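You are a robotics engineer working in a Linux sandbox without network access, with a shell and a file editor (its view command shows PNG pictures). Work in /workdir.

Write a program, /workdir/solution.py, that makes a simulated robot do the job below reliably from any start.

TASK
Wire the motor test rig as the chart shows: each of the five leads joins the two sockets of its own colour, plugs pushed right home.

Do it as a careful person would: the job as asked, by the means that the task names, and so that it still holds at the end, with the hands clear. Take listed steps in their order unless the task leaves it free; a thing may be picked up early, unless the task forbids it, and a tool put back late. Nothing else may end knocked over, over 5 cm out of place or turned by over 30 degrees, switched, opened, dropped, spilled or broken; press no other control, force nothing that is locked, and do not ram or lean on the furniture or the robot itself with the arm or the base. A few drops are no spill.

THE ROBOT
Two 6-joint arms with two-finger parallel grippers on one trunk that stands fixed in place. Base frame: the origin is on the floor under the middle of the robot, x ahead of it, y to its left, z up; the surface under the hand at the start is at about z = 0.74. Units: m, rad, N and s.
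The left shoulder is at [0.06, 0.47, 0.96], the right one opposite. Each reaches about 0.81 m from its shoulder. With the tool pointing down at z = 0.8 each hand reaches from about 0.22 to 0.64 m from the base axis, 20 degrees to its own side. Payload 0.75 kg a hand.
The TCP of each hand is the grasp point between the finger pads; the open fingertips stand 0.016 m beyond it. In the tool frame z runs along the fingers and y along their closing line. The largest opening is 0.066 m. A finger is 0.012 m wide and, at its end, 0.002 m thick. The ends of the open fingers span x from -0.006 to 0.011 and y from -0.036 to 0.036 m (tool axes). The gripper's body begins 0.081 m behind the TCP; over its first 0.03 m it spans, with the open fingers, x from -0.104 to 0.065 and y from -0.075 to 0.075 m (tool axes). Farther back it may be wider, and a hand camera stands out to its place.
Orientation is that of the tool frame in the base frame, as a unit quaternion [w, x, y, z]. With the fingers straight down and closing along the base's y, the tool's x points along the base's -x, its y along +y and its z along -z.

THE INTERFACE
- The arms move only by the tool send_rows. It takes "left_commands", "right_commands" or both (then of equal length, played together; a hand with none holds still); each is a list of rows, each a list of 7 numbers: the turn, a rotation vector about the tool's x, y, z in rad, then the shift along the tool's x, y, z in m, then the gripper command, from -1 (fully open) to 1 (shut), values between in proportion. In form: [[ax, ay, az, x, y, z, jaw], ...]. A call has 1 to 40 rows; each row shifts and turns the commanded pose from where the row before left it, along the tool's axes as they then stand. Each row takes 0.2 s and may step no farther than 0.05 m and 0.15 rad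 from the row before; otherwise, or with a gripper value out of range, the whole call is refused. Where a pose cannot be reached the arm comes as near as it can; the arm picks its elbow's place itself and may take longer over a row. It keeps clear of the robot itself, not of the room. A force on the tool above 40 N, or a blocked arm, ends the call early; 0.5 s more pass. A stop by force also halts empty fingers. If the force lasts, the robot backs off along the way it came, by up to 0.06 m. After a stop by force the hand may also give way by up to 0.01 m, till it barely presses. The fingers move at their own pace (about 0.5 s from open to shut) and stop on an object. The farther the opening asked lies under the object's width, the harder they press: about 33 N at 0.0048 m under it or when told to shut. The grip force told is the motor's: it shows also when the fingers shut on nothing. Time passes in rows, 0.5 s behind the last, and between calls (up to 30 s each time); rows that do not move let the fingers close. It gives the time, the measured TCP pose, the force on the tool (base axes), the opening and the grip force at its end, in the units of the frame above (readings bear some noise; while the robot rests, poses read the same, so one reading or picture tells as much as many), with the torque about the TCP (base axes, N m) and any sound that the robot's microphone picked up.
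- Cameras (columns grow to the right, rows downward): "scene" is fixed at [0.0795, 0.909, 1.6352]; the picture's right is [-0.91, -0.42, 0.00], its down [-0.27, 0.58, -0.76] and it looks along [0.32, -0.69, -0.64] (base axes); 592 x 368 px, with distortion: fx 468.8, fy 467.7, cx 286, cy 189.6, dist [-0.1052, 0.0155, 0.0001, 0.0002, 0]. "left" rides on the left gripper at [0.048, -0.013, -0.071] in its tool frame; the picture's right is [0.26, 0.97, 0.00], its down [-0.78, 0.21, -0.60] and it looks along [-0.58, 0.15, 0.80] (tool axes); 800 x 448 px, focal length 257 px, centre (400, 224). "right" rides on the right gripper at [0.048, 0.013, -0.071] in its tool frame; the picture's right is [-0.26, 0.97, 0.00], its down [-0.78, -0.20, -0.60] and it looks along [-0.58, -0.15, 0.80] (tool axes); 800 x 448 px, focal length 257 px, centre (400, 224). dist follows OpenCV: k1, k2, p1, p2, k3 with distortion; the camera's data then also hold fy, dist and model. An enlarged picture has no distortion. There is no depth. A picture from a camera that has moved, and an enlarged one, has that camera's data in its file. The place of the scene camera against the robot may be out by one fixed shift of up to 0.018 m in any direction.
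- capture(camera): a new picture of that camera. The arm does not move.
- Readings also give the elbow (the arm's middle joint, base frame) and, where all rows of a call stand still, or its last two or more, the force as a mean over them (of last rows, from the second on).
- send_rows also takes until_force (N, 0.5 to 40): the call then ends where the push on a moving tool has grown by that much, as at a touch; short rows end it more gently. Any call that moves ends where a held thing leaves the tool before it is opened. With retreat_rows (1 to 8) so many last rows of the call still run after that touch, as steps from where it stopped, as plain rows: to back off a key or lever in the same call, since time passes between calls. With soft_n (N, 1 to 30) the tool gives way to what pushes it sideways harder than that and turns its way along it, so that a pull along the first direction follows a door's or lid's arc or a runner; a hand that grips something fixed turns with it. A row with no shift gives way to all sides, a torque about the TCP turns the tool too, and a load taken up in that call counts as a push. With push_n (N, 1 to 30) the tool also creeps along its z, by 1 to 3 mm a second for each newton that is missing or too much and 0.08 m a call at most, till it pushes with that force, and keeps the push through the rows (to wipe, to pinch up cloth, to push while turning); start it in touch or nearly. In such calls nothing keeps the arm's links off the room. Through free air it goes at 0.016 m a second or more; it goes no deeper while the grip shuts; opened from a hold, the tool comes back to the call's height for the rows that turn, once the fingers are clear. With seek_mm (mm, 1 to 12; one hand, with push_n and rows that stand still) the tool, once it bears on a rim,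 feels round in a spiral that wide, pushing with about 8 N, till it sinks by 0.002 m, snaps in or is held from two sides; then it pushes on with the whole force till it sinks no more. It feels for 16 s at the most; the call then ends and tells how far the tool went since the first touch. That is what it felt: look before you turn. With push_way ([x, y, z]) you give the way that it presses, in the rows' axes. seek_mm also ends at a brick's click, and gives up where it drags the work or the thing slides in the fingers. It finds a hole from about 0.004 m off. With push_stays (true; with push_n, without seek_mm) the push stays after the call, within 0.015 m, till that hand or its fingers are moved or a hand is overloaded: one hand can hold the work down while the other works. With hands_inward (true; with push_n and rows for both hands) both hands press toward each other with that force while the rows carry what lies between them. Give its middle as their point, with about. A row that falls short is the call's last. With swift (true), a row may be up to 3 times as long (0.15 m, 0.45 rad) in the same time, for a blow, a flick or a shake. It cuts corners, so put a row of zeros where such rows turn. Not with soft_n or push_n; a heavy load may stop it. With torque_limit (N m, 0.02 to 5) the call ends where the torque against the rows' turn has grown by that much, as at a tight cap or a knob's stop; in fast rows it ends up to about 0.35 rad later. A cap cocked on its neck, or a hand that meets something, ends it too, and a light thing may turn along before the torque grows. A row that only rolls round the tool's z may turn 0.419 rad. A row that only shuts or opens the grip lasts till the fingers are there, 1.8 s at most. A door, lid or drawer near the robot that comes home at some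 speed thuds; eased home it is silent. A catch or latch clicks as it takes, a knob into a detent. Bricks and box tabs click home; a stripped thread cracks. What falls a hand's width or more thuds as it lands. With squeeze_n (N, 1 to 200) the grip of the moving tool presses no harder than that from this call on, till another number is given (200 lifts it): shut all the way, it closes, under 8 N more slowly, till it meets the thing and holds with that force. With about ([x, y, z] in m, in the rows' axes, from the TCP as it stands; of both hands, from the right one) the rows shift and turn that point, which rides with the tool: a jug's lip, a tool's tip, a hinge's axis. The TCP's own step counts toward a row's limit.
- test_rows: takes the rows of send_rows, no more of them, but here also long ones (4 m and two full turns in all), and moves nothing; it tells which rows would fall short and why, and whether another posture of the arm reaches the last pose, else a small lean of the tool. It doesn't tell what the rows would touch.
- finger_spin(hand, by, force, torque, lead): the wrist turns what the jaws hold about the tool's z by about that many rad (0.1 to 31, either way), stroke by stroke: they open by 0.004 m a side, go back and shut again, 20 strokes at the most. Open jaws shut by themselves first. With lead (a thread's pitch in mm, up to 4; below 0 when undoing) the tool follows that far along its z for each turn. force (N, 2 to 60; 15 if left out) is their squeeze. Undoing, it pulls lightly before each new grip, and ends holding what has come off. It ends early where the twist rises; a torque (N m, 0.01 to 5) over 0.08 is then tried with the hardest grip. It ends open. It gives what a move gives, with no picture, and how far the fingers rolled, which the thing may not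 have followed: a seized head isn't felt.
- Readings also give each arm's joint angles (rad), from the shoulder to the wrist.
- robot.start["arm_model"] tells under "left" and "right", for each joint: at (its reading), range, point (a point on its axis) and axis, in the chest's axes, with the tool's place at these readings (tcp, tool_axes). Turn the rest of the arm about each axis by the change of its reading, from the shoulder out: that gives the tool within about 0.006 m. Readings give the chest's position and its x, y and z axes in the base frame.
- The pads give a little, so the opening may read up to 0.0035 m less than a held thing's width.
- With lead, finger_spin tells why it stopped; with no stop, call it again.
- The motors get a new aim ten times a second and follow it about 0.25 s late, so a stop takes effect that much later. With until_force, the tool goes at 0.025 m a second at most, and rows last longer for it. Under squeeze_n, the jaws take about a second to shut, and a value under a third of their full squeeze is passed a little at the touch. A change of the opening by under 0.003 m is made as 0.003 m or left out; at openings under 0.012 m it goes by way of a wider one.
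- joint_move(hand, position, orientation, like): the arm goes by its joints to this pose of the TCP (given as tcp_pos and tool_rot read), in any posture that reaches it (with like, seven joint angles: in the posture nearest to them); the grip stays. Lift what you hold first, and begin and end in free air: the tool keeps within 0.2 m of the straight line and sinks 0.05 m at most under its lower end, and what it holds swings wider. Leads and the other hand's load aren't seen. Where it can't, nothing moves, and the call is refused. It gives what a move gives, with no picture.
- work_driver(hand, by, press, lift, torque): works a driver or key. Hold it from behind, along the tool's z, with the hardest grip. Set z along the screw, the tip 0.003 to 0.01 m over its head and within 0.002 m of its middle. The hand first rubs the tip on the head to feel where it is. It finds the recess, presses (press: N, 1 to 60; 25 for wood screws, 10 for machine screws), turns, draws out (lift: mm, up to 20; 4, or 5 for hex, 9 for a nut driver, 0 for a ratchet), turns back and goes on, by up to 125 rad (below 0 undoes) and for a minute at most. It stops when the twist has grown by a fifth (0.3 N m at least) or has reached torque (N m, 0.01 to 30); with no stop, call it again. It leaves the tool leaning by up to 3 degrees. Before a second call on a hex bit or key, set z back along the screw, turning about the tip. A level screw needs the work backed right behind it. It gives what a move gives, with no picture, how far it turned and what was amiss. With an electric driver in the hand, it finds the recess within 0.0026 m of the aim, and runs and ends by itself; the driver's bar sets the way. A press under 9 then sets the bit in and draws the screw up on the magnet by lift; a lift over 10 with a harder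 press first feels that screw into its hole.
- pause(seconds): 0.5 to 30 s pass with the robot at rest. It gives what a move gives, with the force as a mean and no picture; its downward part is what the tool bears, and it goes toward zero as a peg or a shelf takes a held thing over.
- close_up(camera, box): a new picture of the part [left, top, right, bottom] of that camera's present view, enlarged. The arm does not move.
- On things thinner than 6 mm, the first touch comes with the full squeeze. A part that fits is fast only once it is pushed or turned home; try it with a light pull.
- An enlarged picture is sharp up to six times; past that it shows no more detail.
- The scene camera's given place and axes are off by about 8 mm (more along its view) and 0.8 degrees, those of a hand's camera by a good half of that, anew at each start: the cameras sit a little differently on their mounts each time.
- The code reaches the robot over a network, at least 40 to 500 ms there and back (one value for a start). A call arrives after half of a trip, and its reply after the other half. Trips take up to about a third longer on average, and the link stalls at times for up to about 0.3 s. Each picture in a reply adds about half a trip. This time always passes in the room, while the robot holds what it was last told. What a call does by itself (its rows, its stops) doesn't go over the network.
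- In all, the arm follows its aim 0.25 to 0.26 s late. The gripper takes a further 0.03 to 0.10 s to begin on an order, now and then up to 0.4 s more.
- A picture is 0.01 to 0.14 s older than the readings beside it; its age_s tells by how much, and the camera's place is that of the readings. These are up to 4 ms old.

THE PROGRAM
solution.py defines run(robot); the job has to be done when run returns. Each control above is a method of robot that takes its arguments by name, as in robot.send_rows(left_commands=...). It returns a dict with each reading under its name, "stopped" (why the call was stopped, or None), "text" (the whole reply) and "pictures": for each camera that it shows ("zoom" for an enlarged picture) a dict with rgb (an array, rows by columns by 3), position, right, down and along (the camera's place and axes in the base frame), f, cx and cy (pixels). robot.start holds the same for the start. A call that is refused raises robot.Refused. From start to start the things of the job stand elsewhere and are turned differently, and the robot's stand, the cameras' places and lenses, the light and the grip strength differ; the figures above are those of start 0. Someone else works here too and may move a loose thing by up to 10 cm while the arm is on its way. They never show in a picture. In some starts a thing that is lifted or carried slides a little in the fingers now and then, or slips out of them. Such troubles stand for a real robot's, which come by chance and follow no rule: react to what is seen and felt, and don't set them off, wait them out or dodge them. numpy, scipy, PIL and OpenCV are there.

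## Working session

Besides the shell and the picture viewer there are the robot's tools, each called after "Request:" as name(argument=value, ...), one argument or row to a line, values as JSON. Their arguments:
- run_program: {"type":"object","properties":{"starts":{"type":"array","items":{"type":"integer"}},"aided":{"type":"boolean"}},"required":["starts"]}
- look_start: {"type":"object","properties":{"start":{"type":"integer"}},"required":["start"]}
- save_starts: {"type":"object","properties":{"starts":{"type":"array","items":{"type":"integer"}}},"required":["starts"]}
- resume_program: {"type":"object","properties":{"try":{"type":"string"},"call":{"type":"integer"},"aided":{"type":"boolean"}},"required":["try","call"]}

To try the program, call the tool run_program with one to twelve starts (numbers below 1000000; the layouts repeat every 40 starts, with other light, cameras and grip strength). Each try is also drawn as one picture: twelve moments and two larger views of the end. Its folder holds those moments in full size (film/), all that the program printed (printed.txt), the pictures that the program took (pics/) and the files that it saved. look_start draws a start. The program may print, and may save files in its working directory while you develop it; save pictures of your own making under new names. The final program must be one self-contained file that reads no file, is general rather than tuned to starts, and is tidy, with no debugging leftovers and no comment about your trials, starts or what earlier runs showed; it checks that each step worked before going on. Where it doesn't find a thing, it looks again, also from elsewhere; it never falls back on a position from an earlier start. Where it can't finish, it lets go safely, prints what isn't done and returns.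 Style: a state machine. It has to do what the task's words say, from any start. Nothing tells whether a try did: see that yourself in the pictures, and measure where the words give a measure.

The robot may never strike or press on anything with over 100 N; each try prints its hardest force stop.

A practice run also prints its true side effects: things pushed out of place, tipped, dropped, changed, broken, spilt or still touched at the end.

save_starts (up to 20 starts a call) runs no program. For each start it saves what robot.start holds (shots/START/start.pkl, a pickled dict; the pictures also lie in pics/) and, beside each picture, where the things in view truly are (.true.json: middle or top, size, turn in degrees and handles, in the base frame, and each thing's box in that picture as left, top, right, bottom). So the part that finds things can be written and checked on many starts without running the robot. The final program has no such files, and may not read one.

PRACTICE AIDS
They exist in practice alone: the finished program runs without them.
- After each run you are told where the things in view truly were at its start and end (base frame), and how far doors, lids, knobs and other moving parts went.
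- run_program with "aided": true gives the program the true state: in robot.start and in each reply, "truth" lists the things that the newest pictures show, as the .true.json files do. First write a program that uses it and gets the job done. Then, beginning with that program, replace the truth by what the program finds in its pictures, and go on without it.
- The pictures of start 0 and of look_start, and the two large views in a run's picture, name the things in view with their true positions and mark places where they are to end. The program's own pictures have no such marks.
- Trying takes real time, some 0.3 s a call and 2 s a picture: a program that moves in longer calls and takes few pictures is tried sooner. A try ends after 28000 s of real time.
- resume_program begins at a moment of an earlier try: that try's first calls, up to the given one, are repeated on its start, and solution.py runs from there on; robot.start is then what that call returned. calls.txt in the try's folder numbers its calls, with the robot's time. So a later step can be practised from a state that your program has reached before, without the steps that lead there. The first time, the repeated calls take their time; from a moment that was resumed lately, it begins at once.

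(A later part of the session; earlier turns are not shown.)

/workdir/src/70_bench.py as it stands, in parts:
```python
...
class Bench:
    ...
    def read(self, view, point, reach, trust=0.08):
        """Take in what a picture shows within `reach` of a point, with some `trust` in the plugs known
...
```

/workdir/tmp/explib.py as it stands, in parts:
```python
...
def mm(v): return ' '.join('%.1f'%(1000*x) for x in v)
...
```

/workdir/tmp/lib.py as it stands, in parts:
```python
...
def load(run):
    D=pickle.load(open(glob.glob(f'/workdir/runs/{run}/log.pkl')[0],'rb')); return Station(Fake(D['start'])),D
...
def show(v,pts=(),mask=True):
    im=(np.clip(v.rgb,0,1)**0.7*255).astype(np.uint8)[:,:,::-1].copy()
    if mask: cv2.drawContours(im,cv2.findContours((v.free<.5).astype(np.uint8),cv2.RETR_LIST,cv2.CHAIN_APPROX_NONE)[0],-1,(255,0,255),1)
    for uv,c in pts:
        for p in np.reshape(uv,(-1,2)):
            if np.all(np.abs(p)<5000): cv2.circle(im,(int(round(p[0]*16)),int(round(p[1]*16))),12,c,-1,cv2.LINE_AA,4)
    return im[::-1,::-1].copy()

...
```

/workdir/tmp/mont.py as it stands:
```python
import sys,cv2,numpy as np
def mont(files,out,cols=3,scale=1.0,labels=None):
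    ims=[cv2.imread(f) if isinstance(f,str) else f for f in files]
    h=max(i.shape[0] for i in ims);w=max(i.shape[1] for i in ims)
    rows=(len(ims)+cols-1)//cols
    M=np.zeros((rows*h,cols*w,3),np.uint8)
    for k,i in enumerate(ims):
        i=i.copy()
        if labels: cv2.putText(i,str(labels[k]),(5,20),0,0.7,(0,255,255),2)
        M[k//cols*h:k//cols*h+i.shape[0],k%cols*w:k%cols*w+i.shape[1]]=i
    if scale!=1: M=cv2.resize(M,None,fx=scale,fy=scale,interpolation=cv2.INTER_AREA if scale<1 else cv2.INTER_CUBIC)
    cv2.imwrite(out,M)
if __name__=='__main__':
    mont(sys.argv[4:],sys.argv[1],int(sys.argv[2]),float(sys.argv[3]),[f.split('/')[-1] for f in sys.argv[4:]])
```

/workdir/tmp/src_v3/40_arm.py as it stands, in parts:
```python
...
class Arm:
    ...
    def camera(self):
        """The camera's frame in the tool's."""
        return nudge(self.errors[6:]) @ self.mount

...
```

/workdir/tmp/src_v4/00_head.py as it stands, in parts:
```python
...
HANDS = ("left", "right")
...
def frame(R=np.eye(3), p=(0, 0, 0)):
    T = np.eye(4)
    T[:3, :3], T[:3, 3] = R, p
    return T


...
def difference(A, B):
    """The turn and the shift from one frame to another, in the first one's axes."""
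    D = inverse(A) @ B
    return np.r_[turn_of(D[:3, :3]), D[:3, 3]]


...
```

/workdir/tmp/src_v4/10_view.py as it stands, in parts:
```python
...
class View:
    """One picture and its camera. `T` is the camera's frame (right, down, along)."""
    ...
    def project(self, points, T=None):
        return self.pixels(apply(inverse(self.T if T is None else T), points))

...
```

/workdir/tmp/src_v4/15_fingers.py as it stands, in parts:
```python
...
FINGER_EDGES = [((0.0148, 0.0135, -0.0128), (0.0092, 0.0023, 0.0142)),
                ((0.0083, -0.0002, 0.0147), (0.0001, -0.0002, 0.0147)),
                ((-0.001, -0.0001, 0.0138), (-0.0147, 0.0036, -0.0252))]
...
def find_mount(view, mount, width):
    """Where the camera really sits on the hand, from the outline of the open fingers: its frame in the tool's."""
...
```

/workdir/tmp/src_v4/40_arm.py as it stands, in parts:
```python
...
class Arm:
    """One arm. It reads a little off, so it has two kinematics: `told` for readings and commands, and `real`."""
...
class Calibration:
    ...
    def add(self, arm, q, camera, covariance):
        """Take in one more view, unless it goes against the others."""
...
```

View /workdir/tmp/o.png

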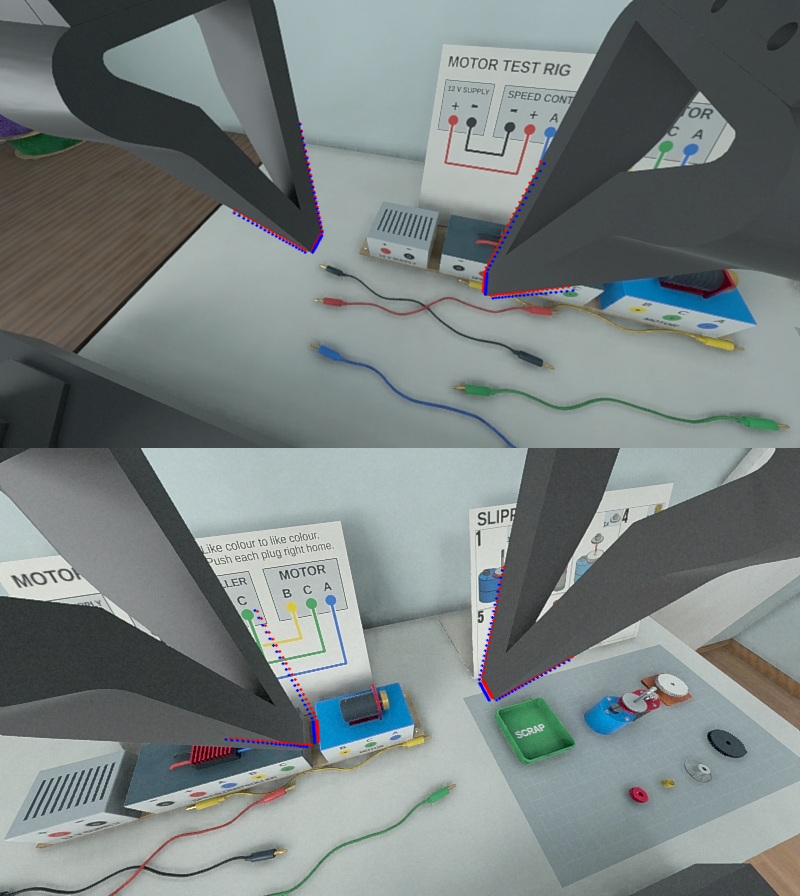

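```bash
cd /workdir && cat > tmp/mt2.py <<'EOF'
exec(open('/workdir/tmp/lib.py').read())
seen=set()
def one(name,start):
    out=[]
    for h in HANDS:
        a=Arm(h,start)
        out.append(f"{h[0]} lens {mm(a.lens[:3,3])} f {a.optics[0]:.0f} | d {mm(a.camera[:3,3]-a.lens[:3,3])} r {mm(difference(a.lens,a.camera)[:3])}")
    print(name,' || '.join(out))
for f in sorted(glob.glob('runs/0[12]*/log.pkl')):
    k=int(f.split('start')[1].split('/')[0])
    if k in seen or k<30: continue
    seen.add(k); one(k,pickle.load(open(f,'rb'))['start'])
for k in range(30): one(k,pickle.load(open(f'shots/{k}/start.pkl','rb')))
EOF
python3 tmp/mt2.py; cat tmp/explib.py | head -30
```

```text
44 l lens 47.7 -12.8 -71.4 f 257 | d 3.1 -1.7 -5.5 r 5.1 -5.1 3.7 || r lens 48.1 12.9 -70.7 f 257 | d -8.4 1.6 4.5 r -1.9 0.9 -0.5
49 l lens 48.1 -12.9 -71.4 f 257 | d 3.3 0.2 -0.6 r 0.6 0.2 3.7 || r lens 48.0 12.8 -70.8 f 257 | d 1.8 5.4 -11.5 r -6.0 1.3 0.3
50 l lens 48.1 -12.5 -71.2 f 257 | d 2.8 2.5 3.2 r 14.2 1.7 3.4 || r lens 47.8 12.6 -71.0 f 257 | d -3.1 -1.1 -3.2 r 0.6 -4.2 -0.7
51 l lens 47.8 -12.7 -71.3 f 257 | d -6.5 -2.5 5.0 r -6.2 -0.4 -4.2 || r lens 48.2 12.6 -70.4 f 257 | d -2.0 -2.5 3.1 r -6.9 -0.2 -5.5
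55 l lens 47.6 -12.8 -71.4 f 257 | d 6.4 4.9 -3.1 r 0.6 8.7 5.3 || r lens 48.4 12.6 -70.7 f 257 | d -1.8 -0.9 6.0 r -2.5 -3.8 7.5
56 l lens 48.0 -12.4 -71.4 f 257 | d 5.3 -1.5 -5.8 r 0.4 1.6 -4.2 || r lens 47.6 12.8 -70.7 f 257 | d 6.7 1.9 -5.0 r 9.0 -1.5 -0.1
61 l lens 48.0 -12.6 -71.3 f 257 | d -4.4 -2.1 3.8 r 6.2 7.4 0.6 || r lens 48.0 12.8 -71.0 f 257 | d 1.3 -4.9 -2.4 r 5.9 -1.6 4.2
67 l lens 48.0 -12.5 -71.4 f 257 | d 0.7 -0.8 -3.0 r 13.1 0.1 -1.3 || r lens 47.9 12.8 -70.6 f 257 | d -3.2 4.4 4.0 r 0.7 -2.0 -2.7
47 l lens 48.0 -12.3 -71.3 f 257 | d 5.2 -0.4 -5.9 r 1.1 1.9 -4.0 || r lens 47.7 12.8 -70.8 f 257 | d 7.3 -1.0 -5.7 r -1.2 -0.6 1.4
52 l lens 47.9 -12.3 -71.2 f 257 | d 5.3 -4.9 -7.6 r 7.0 1.3 5.0 || r lens 48.0 12.6 -70.8 f 257 | d -3.6 0.6 -0.7 r -0.8 -9.6 -2.7
58 l lens 48.0 -12.5 -71.1 f 257 | d -1.0 0.0 1.3 r -3.0 1.8 3.0 || r lens 47.9 12.5 -70.8 f 257 | d -0.8 4.2 -1.8 r 3.7 7.6 2.0
60 l lens 47.7 -12.9 -71.2 f 257 | d -3.5 1.8 6.9 r -2.3 -12.5 -5.7 || r lens 47.9 12.8 -70.8 f 257 | d -2.9 0.7 2.3 r 2.5 -1.0 0.7
62 l lens 47.6 -12.4 -71.1 f 257 | d 0.1 1.4 0.2 r -5.3 2.2 4.3 || r lens 48.1 12.9 -70.7 f 257 | d 2.5 -1.2 0.4 r 5.7 -2.0 4.7
66 l lens 48.4 -12.7 -71.5 f 257 | d 0.9 -1.2 -0.3 r -0.5 4.9 -0.0 || r lens 47.8 13.0 -70.6 f 257 | d 0.3 -1.3 -0.4 r 9.2 22.8 9.3
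89 l lens 48.1 -13.1 -71.7 f 257 | d 0.3 0.1 3.1 r -5.7 -5.4 -1.8 || r lens 48.1 13.3 -70.6 f 257 | d -8.8 -2.9 4.4 r -6.8 5.6 3.4
95 l lens 47.8 -12.9 -71.5 f 257 | d -2.4 5.6 6.3 r -2.3 4.2 3.4 || r lens 48.1 13.0 -70.7 f 257 | d -0.0 -1.4 -0.2 r 1.6 1.2 7.4
0 l lens 47.9 -12.3 -71.3 f 257 | d -4.5 -6.4 0.4 r -5.6 0.4 4.1 || r lens 47.9 12.7 -70.7 f 257 | d -3.5 -0.6 1.7 r -1.0 1.4 -4.7
1 l lens 47.9 -13.0 -71.3 f 257 | d 0.7 2.4 0.1 r -15.7 -3.7 2.7 || r lens 48.1 12.7 -70.8 f 257 | d -7.0 0.2 -0.5 r -1.9 -3.4 4.5
2 l lens 48.3 -12.7 -71.0 f 257 | d 8.1 -5.0 -3.6 r 4.9 1.9 -1.2 || r lens 47.9 13.2 -70.9 f 257 | d 1.8 -1.1 -1.3 r -0.8 -5.4 -2.5
3 l lens 47.8 -12.3 -71.5 f 257 | d -1.2 0.7 3.0 r -4.5 0.3 -0.0 || r lens 48.0 12.7 -70.8 f 257 | d -4.6 4.8 -1.3 r -4.7 6.4 -5.8
4 l lens 47.6 -12.8 -71.6 f 257 | d 2.3 -1.1 -1.3 r -3.3 -3.4 -1.4 || r lens 48.2 12.2 -70.9 f 257 | d 0.1 0.1 8.2 r 1.2 5.5 -0.0
5 l lens 48.4 -12.8 -71.2 f 257 | d 1.0 -3.3 3.1 r 3.6 -1.6 3.9 || r lens 47.8 12.9 -70.7 f 257 | d 0.7 -0.4 -1.1 r -8.3 0.4 10.7
6 l lens 48.2 -12.9 -71.2 f 257 | d -1.3 -1.6 0.5 r -0.3 4.9 -7.6 || r lens 48.5 12.7 -70.8 f 257 | d -0.4 -0.5 -1.2 r -0.3 -2.6 2.4
7 l lens 48.0 -12.8 -71.5 f 257 | d -6.4 0.6 6.4 r -5.1 -4.9 3.9 || r lens 48.0 12.3 -70.5 f 257 | d -0.4 1.4 1.6 r 5.8 0.6 4.4
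8 l lens 47.8 -12.9 -71.5 f 257 | d 2.6 -0.7 -2.0 r 9.9 -1.6 4.1 || r lens 47.9 12.6 -70.8 f 257 | d -3.0 0.1 -4.5 r -2.0 -1.8 1.3
9 l lens 48.3 -13.2 -71.2 f 257 | d -1.5 5.5 -1.7 r -1.8 3.0 2.6 || r lens 48.1 12.9 -70.8 f 257 | d 6.9 3.8 -5.6 r 9.2 1.2 5.0
10 l lens 48.5 -12.8 -71.4 f 257 | d 7.9 3.0 -6.4 r 7.0 7.9 10.4 || r lens 48.1 12.9 -70.8 f 257 | d 1.3 -2.2 -0.7 r 1.3 -9.5 -4.0
11 l lens 48.0 -13.0 -71.3 f 257 | d -1.9 -0.2 9.5 r 4.3 -2.0 4.4 || r lens 48.2 13.4 -70.6 f 257 | d 0.8 -3.3 5.1 r 12.7 1.3 4.0
12 l lens 48.7 -12.6 -71.5 f 257 | d -0.4 -3.1 -2.3 r 6.1 -8.1 0.1 || r lens 48.0 12.7 -70.8 f 257 | d 2.5 -0.6 0.8 r -3.3 0.3 -1.7
13 l lens 48.1 -13.0 -71.5 f 257 | d 6.0 -0.1 -4.9 r 3.1 2.5 -2.6 || r lens 48.4 12.8 -70.8 f 257 | d -4.1 5.3 2.6 r -2.1 6.1 -0.3
14 l lens 48.0 -12.3 -71.4 f 257 | d -1.9 0.5 3.0 r -3.3 3.2 -3.0 || r lens 47.8 12.6 -70.9 f 257 | d 4.8 -1.3 -4.5 r 6.5 -2.0 1.2
15 l lens 47.8 -12.3 -71.4 f 257 | d -3.4 3.5 6.7 r 0.7 0.8 -4.0 || r lens 47.9 12.6 -70.8 f 257 | d -3.2 -1.1 3.2 r 1.6 -1.1 0.7
16 l lens 48.0 -12.9 -71.3 f 257 | d -1.0 1.3 -6.0 r 5.7 8.4 1.2 || r lens 48.1 12.6 -70.6 f 257 | d -7.4 3.7 0.5 r -8.5 -6.7 -3.4
17 l lens 47.9 -13.0 -71.4 f 257 | d 1.7 0.1 -0.7 r 2.1 -0.5 1.6 || r lens 48.3 13.1 -70.6 f 257 | d 6.0 1.2 0.6 r 2.7 1.9 -2.6
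18 l lens 48.2 -12.7 -71.5 f 257 | d 0.9 -1.8 -2.4 r -0.6 -0.8 0.3 || r lens 47.8 12.5 -70.5 f 257 | d 2.7 -1.1 -5.8 r 5.2 1.9 3.5
19 l lens 47.6 -12.7 -71.7 f 257 | d 1.7 0.1 2.7 r 2.2 2.6 0.5 || r lens 48.3 12.6 -70.8 f 257 | d 3.9 1.3 -3.8 r 7.2 -3.2 3.9
20 l lens 47.8 -12.8 -71.3 f 257 | d -0.9 3.8 -0.5 r 7.7 -0.1 0.1 || r lens 48.0 12.6 -70.9 f 257 | d -0.9 -4.6 1.1 r -0.2 -1.6 14.5
21 l lens 47.6 -12.7 -71.2 f 257 | d -2.0 -1.7 4.0 r -5.2 6.5 -2.7 || r lens 47.7 12.5 -70.6 f 257 | d 1.2 4.8 -2.9 r -2.0 3.8 3.1
22 l lens 48.1 -12.9 -71.3 f 257 | d 4.2 -2.8 -7.4 r 0.6 10.9 5.2 || r lens 48.3 12.7 -71.0 f 257 | d -0.2 -1.0 0.1 r 3.4 -2.1 2.2
23 l lens 47.7 -12.8 -70.9 f 257 | d -3.3 5.8 -1.6 r -1.3 4.1 1.5 || r lens 48.1 12.9 -70.4 f 257 | d -4.0 0.4 1.5 r -2.5 8.7 6.3
24 l lens 47.9 -12.4 -71.6 f 257 | d 3.2 -0.2 2.4 r -0.8 4.6 -1.3 || r lens 48.1 12.8 -71.1 f 257 | d 3.4 -5.1 -2.6 r -1.6 -3.5 8.7
25 l lens 47.7 -12.7 -71.6 f 257 | d -0.1 0.2 4.1 r -2.2 3.8 -0.9 || r lens 48.0 12.8 -70.7 f 257 | d -5.6 1.5 8.2 r -1.1 3.5 8.0
26 l lens 47.6 -13.0 -71.2 f 257 | d 0.1 0.1 -0.2 r 4.6 0.3 3.1 || r lens 48.1 12.7 -70.7 f 257 | d -3.4 0.6 5.1 r 1.1 -4.3 3.8
27 l lens 48.2 -12.8 -71.4 f 257 | d -8.3 -2.2 8.0 r -0.2 5.0 -4.3 || r lens 48.0 12.9 -70.7 f 257 | d -3.1 -0.9 5.1 r 5.5 -0.7 -2.5
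28 l lens 48.2 -12.6 -71.4 f 257 | d -3.8 0.7 3.1 r -7.0 5.5 -6.2 || r lens 47.8 12.5 -70.5 f 257 | d -1.1 -2.1 1.9 r 7.5 -12.0 0.1
29 l lens 44.9 -11.7 -66.5 f 257 | d 13.0 -4.3 -11.4 r 3.5 5.9 -2.6 || r lens 48.2 12.9 -70.7 f 257 | d -3.6 -1.4 -1.3 r 10.1 -1.2 4.9
import pickle,time
np.set_printoptions(precision=4,suppress=True,linewidth=200)
def reading_pose(r,h):
    q=r[h+'_tool_rot']; return frame(Rotation.from_quat(list(q[1:])+[q[0]]).as_matrix(),r[h+'_tcp_pos'])
def joints(r,h): return np.array(r[h+'_joint angles'])[[0,1,3,4,5,6]]
def brief(r): return ' | '.join(l for l in r['text'].split('\n') if not l.startswith(('left_','right_','chest','clock')) and 'joints allow' not in l)
def mm(v): return ' '.join('%.1f'%(1000*x) for x in v)
REC=None
def trace(*a,level=0):
    if REC is None:
        if level<=globals().get('VERBOSE',-1): print(*a)
    else:
        with open('trace.txt','a') as f: print('%s%d'%('.'*level,len(REC.log)),*a,file=f)
class Rec:
    """records all calls"""
    def __init__(s,robot): s._r=robot; s.start=robot.start; s.Refused=robot.Refused; s.log=[]; s.st=None; s.truth=robot.start.get('truth')
    def __getattr__(s,n):
        f=getattr(s._r,n)
        def g(**k):
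            r=f(**k); d=dict(r); st=s.st
            if r.get('truth'): s.truth=r['truth']
            e=dict(name=n,args=k,reply=d,cmd={h:a.command for h,a in st.arms.items()})
            if d.get('pictures'):
                d['pictures']={c:dict(p,rgb=cv2.imencode('.jpg',np.ascontiguousarray(p['rgb']),[cv2.IMWRITE_JPEG_QUALITY,97,cv2.IMWRITE_JPEG_SAMPLING_FACTOR,cv2.IMWRITE_JPEG_SAMPLING_FACTOR_444])[1]) for c,p in d['pictures'].items()}
                e['x']=st.calibration and st.calibration.x; e['cov']=st.calibration and st.calibration.covariance; e['seated']=set(st.seated)
            if r.get('stopped') or 'out of reach' in r.get('text',''): trace('STOP',brief(r)[:300])
            s.log.append(e); return r
        return g
    def save(s): pickle.dump(dict(start=dict(s.start),log=s.log),open('log.pkl','wb'))
def true_plugs(truth):
```

```bash
cd /workdir && cat > tmp/mt3.py <<'EOF'
exec(open('/workdir/tmp/lib.py').read())
st,D=load(sys.argv[1])
ims=[]
h='right'
a=st.arms[h]
v=View(D['start']['pictures'][h])
t = np.linspace(0, 1, 20)[:, None]
points = np.vstack([np.add(p, np.subtract(q, p) * t) for p, q in FINGER_EDGES]) + Y * a.width / 2
points=np.vstack([points,points*[1,-1,1]])
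for s in (0,0.01,0.02,-0.01):
    m=find_mount(v,a.lens@frame(p=s*Z),a.width); print(s,mm(m[:3,3]-a.lens[:3,3]), mm(difference(a.lens,m)))
    if s in (0.01,0.02): ims.append(show(v,[(v.project(points,m),(0,0,255))],False))
w=View(pickle.load(open('shots/26/start.pkl','rb'))['pictures'][h]); ims.append(show(w,[],False))
cv2.imwrite('tmp/o.png',np.vstack(ims))
EOF
python3 tmp/mt3.py 021_start66
```

```text
0 0.3 -1.3 -0.4 9.2 22.8 9.3 -1.3 0.2 -0.3
0.01 -3.1 -2.8 6.2 8.7 5.1 9.1 -1.9 -0.7 7.2
0.02 0.7 -1.2 -0.2 5.9 23.3 6.9 -1.3 -0.2 -0.4
-0.01 0.7 -1.2 -0.2 5.8 23.5 6.8 -1.4 -0.2 -0.4
```

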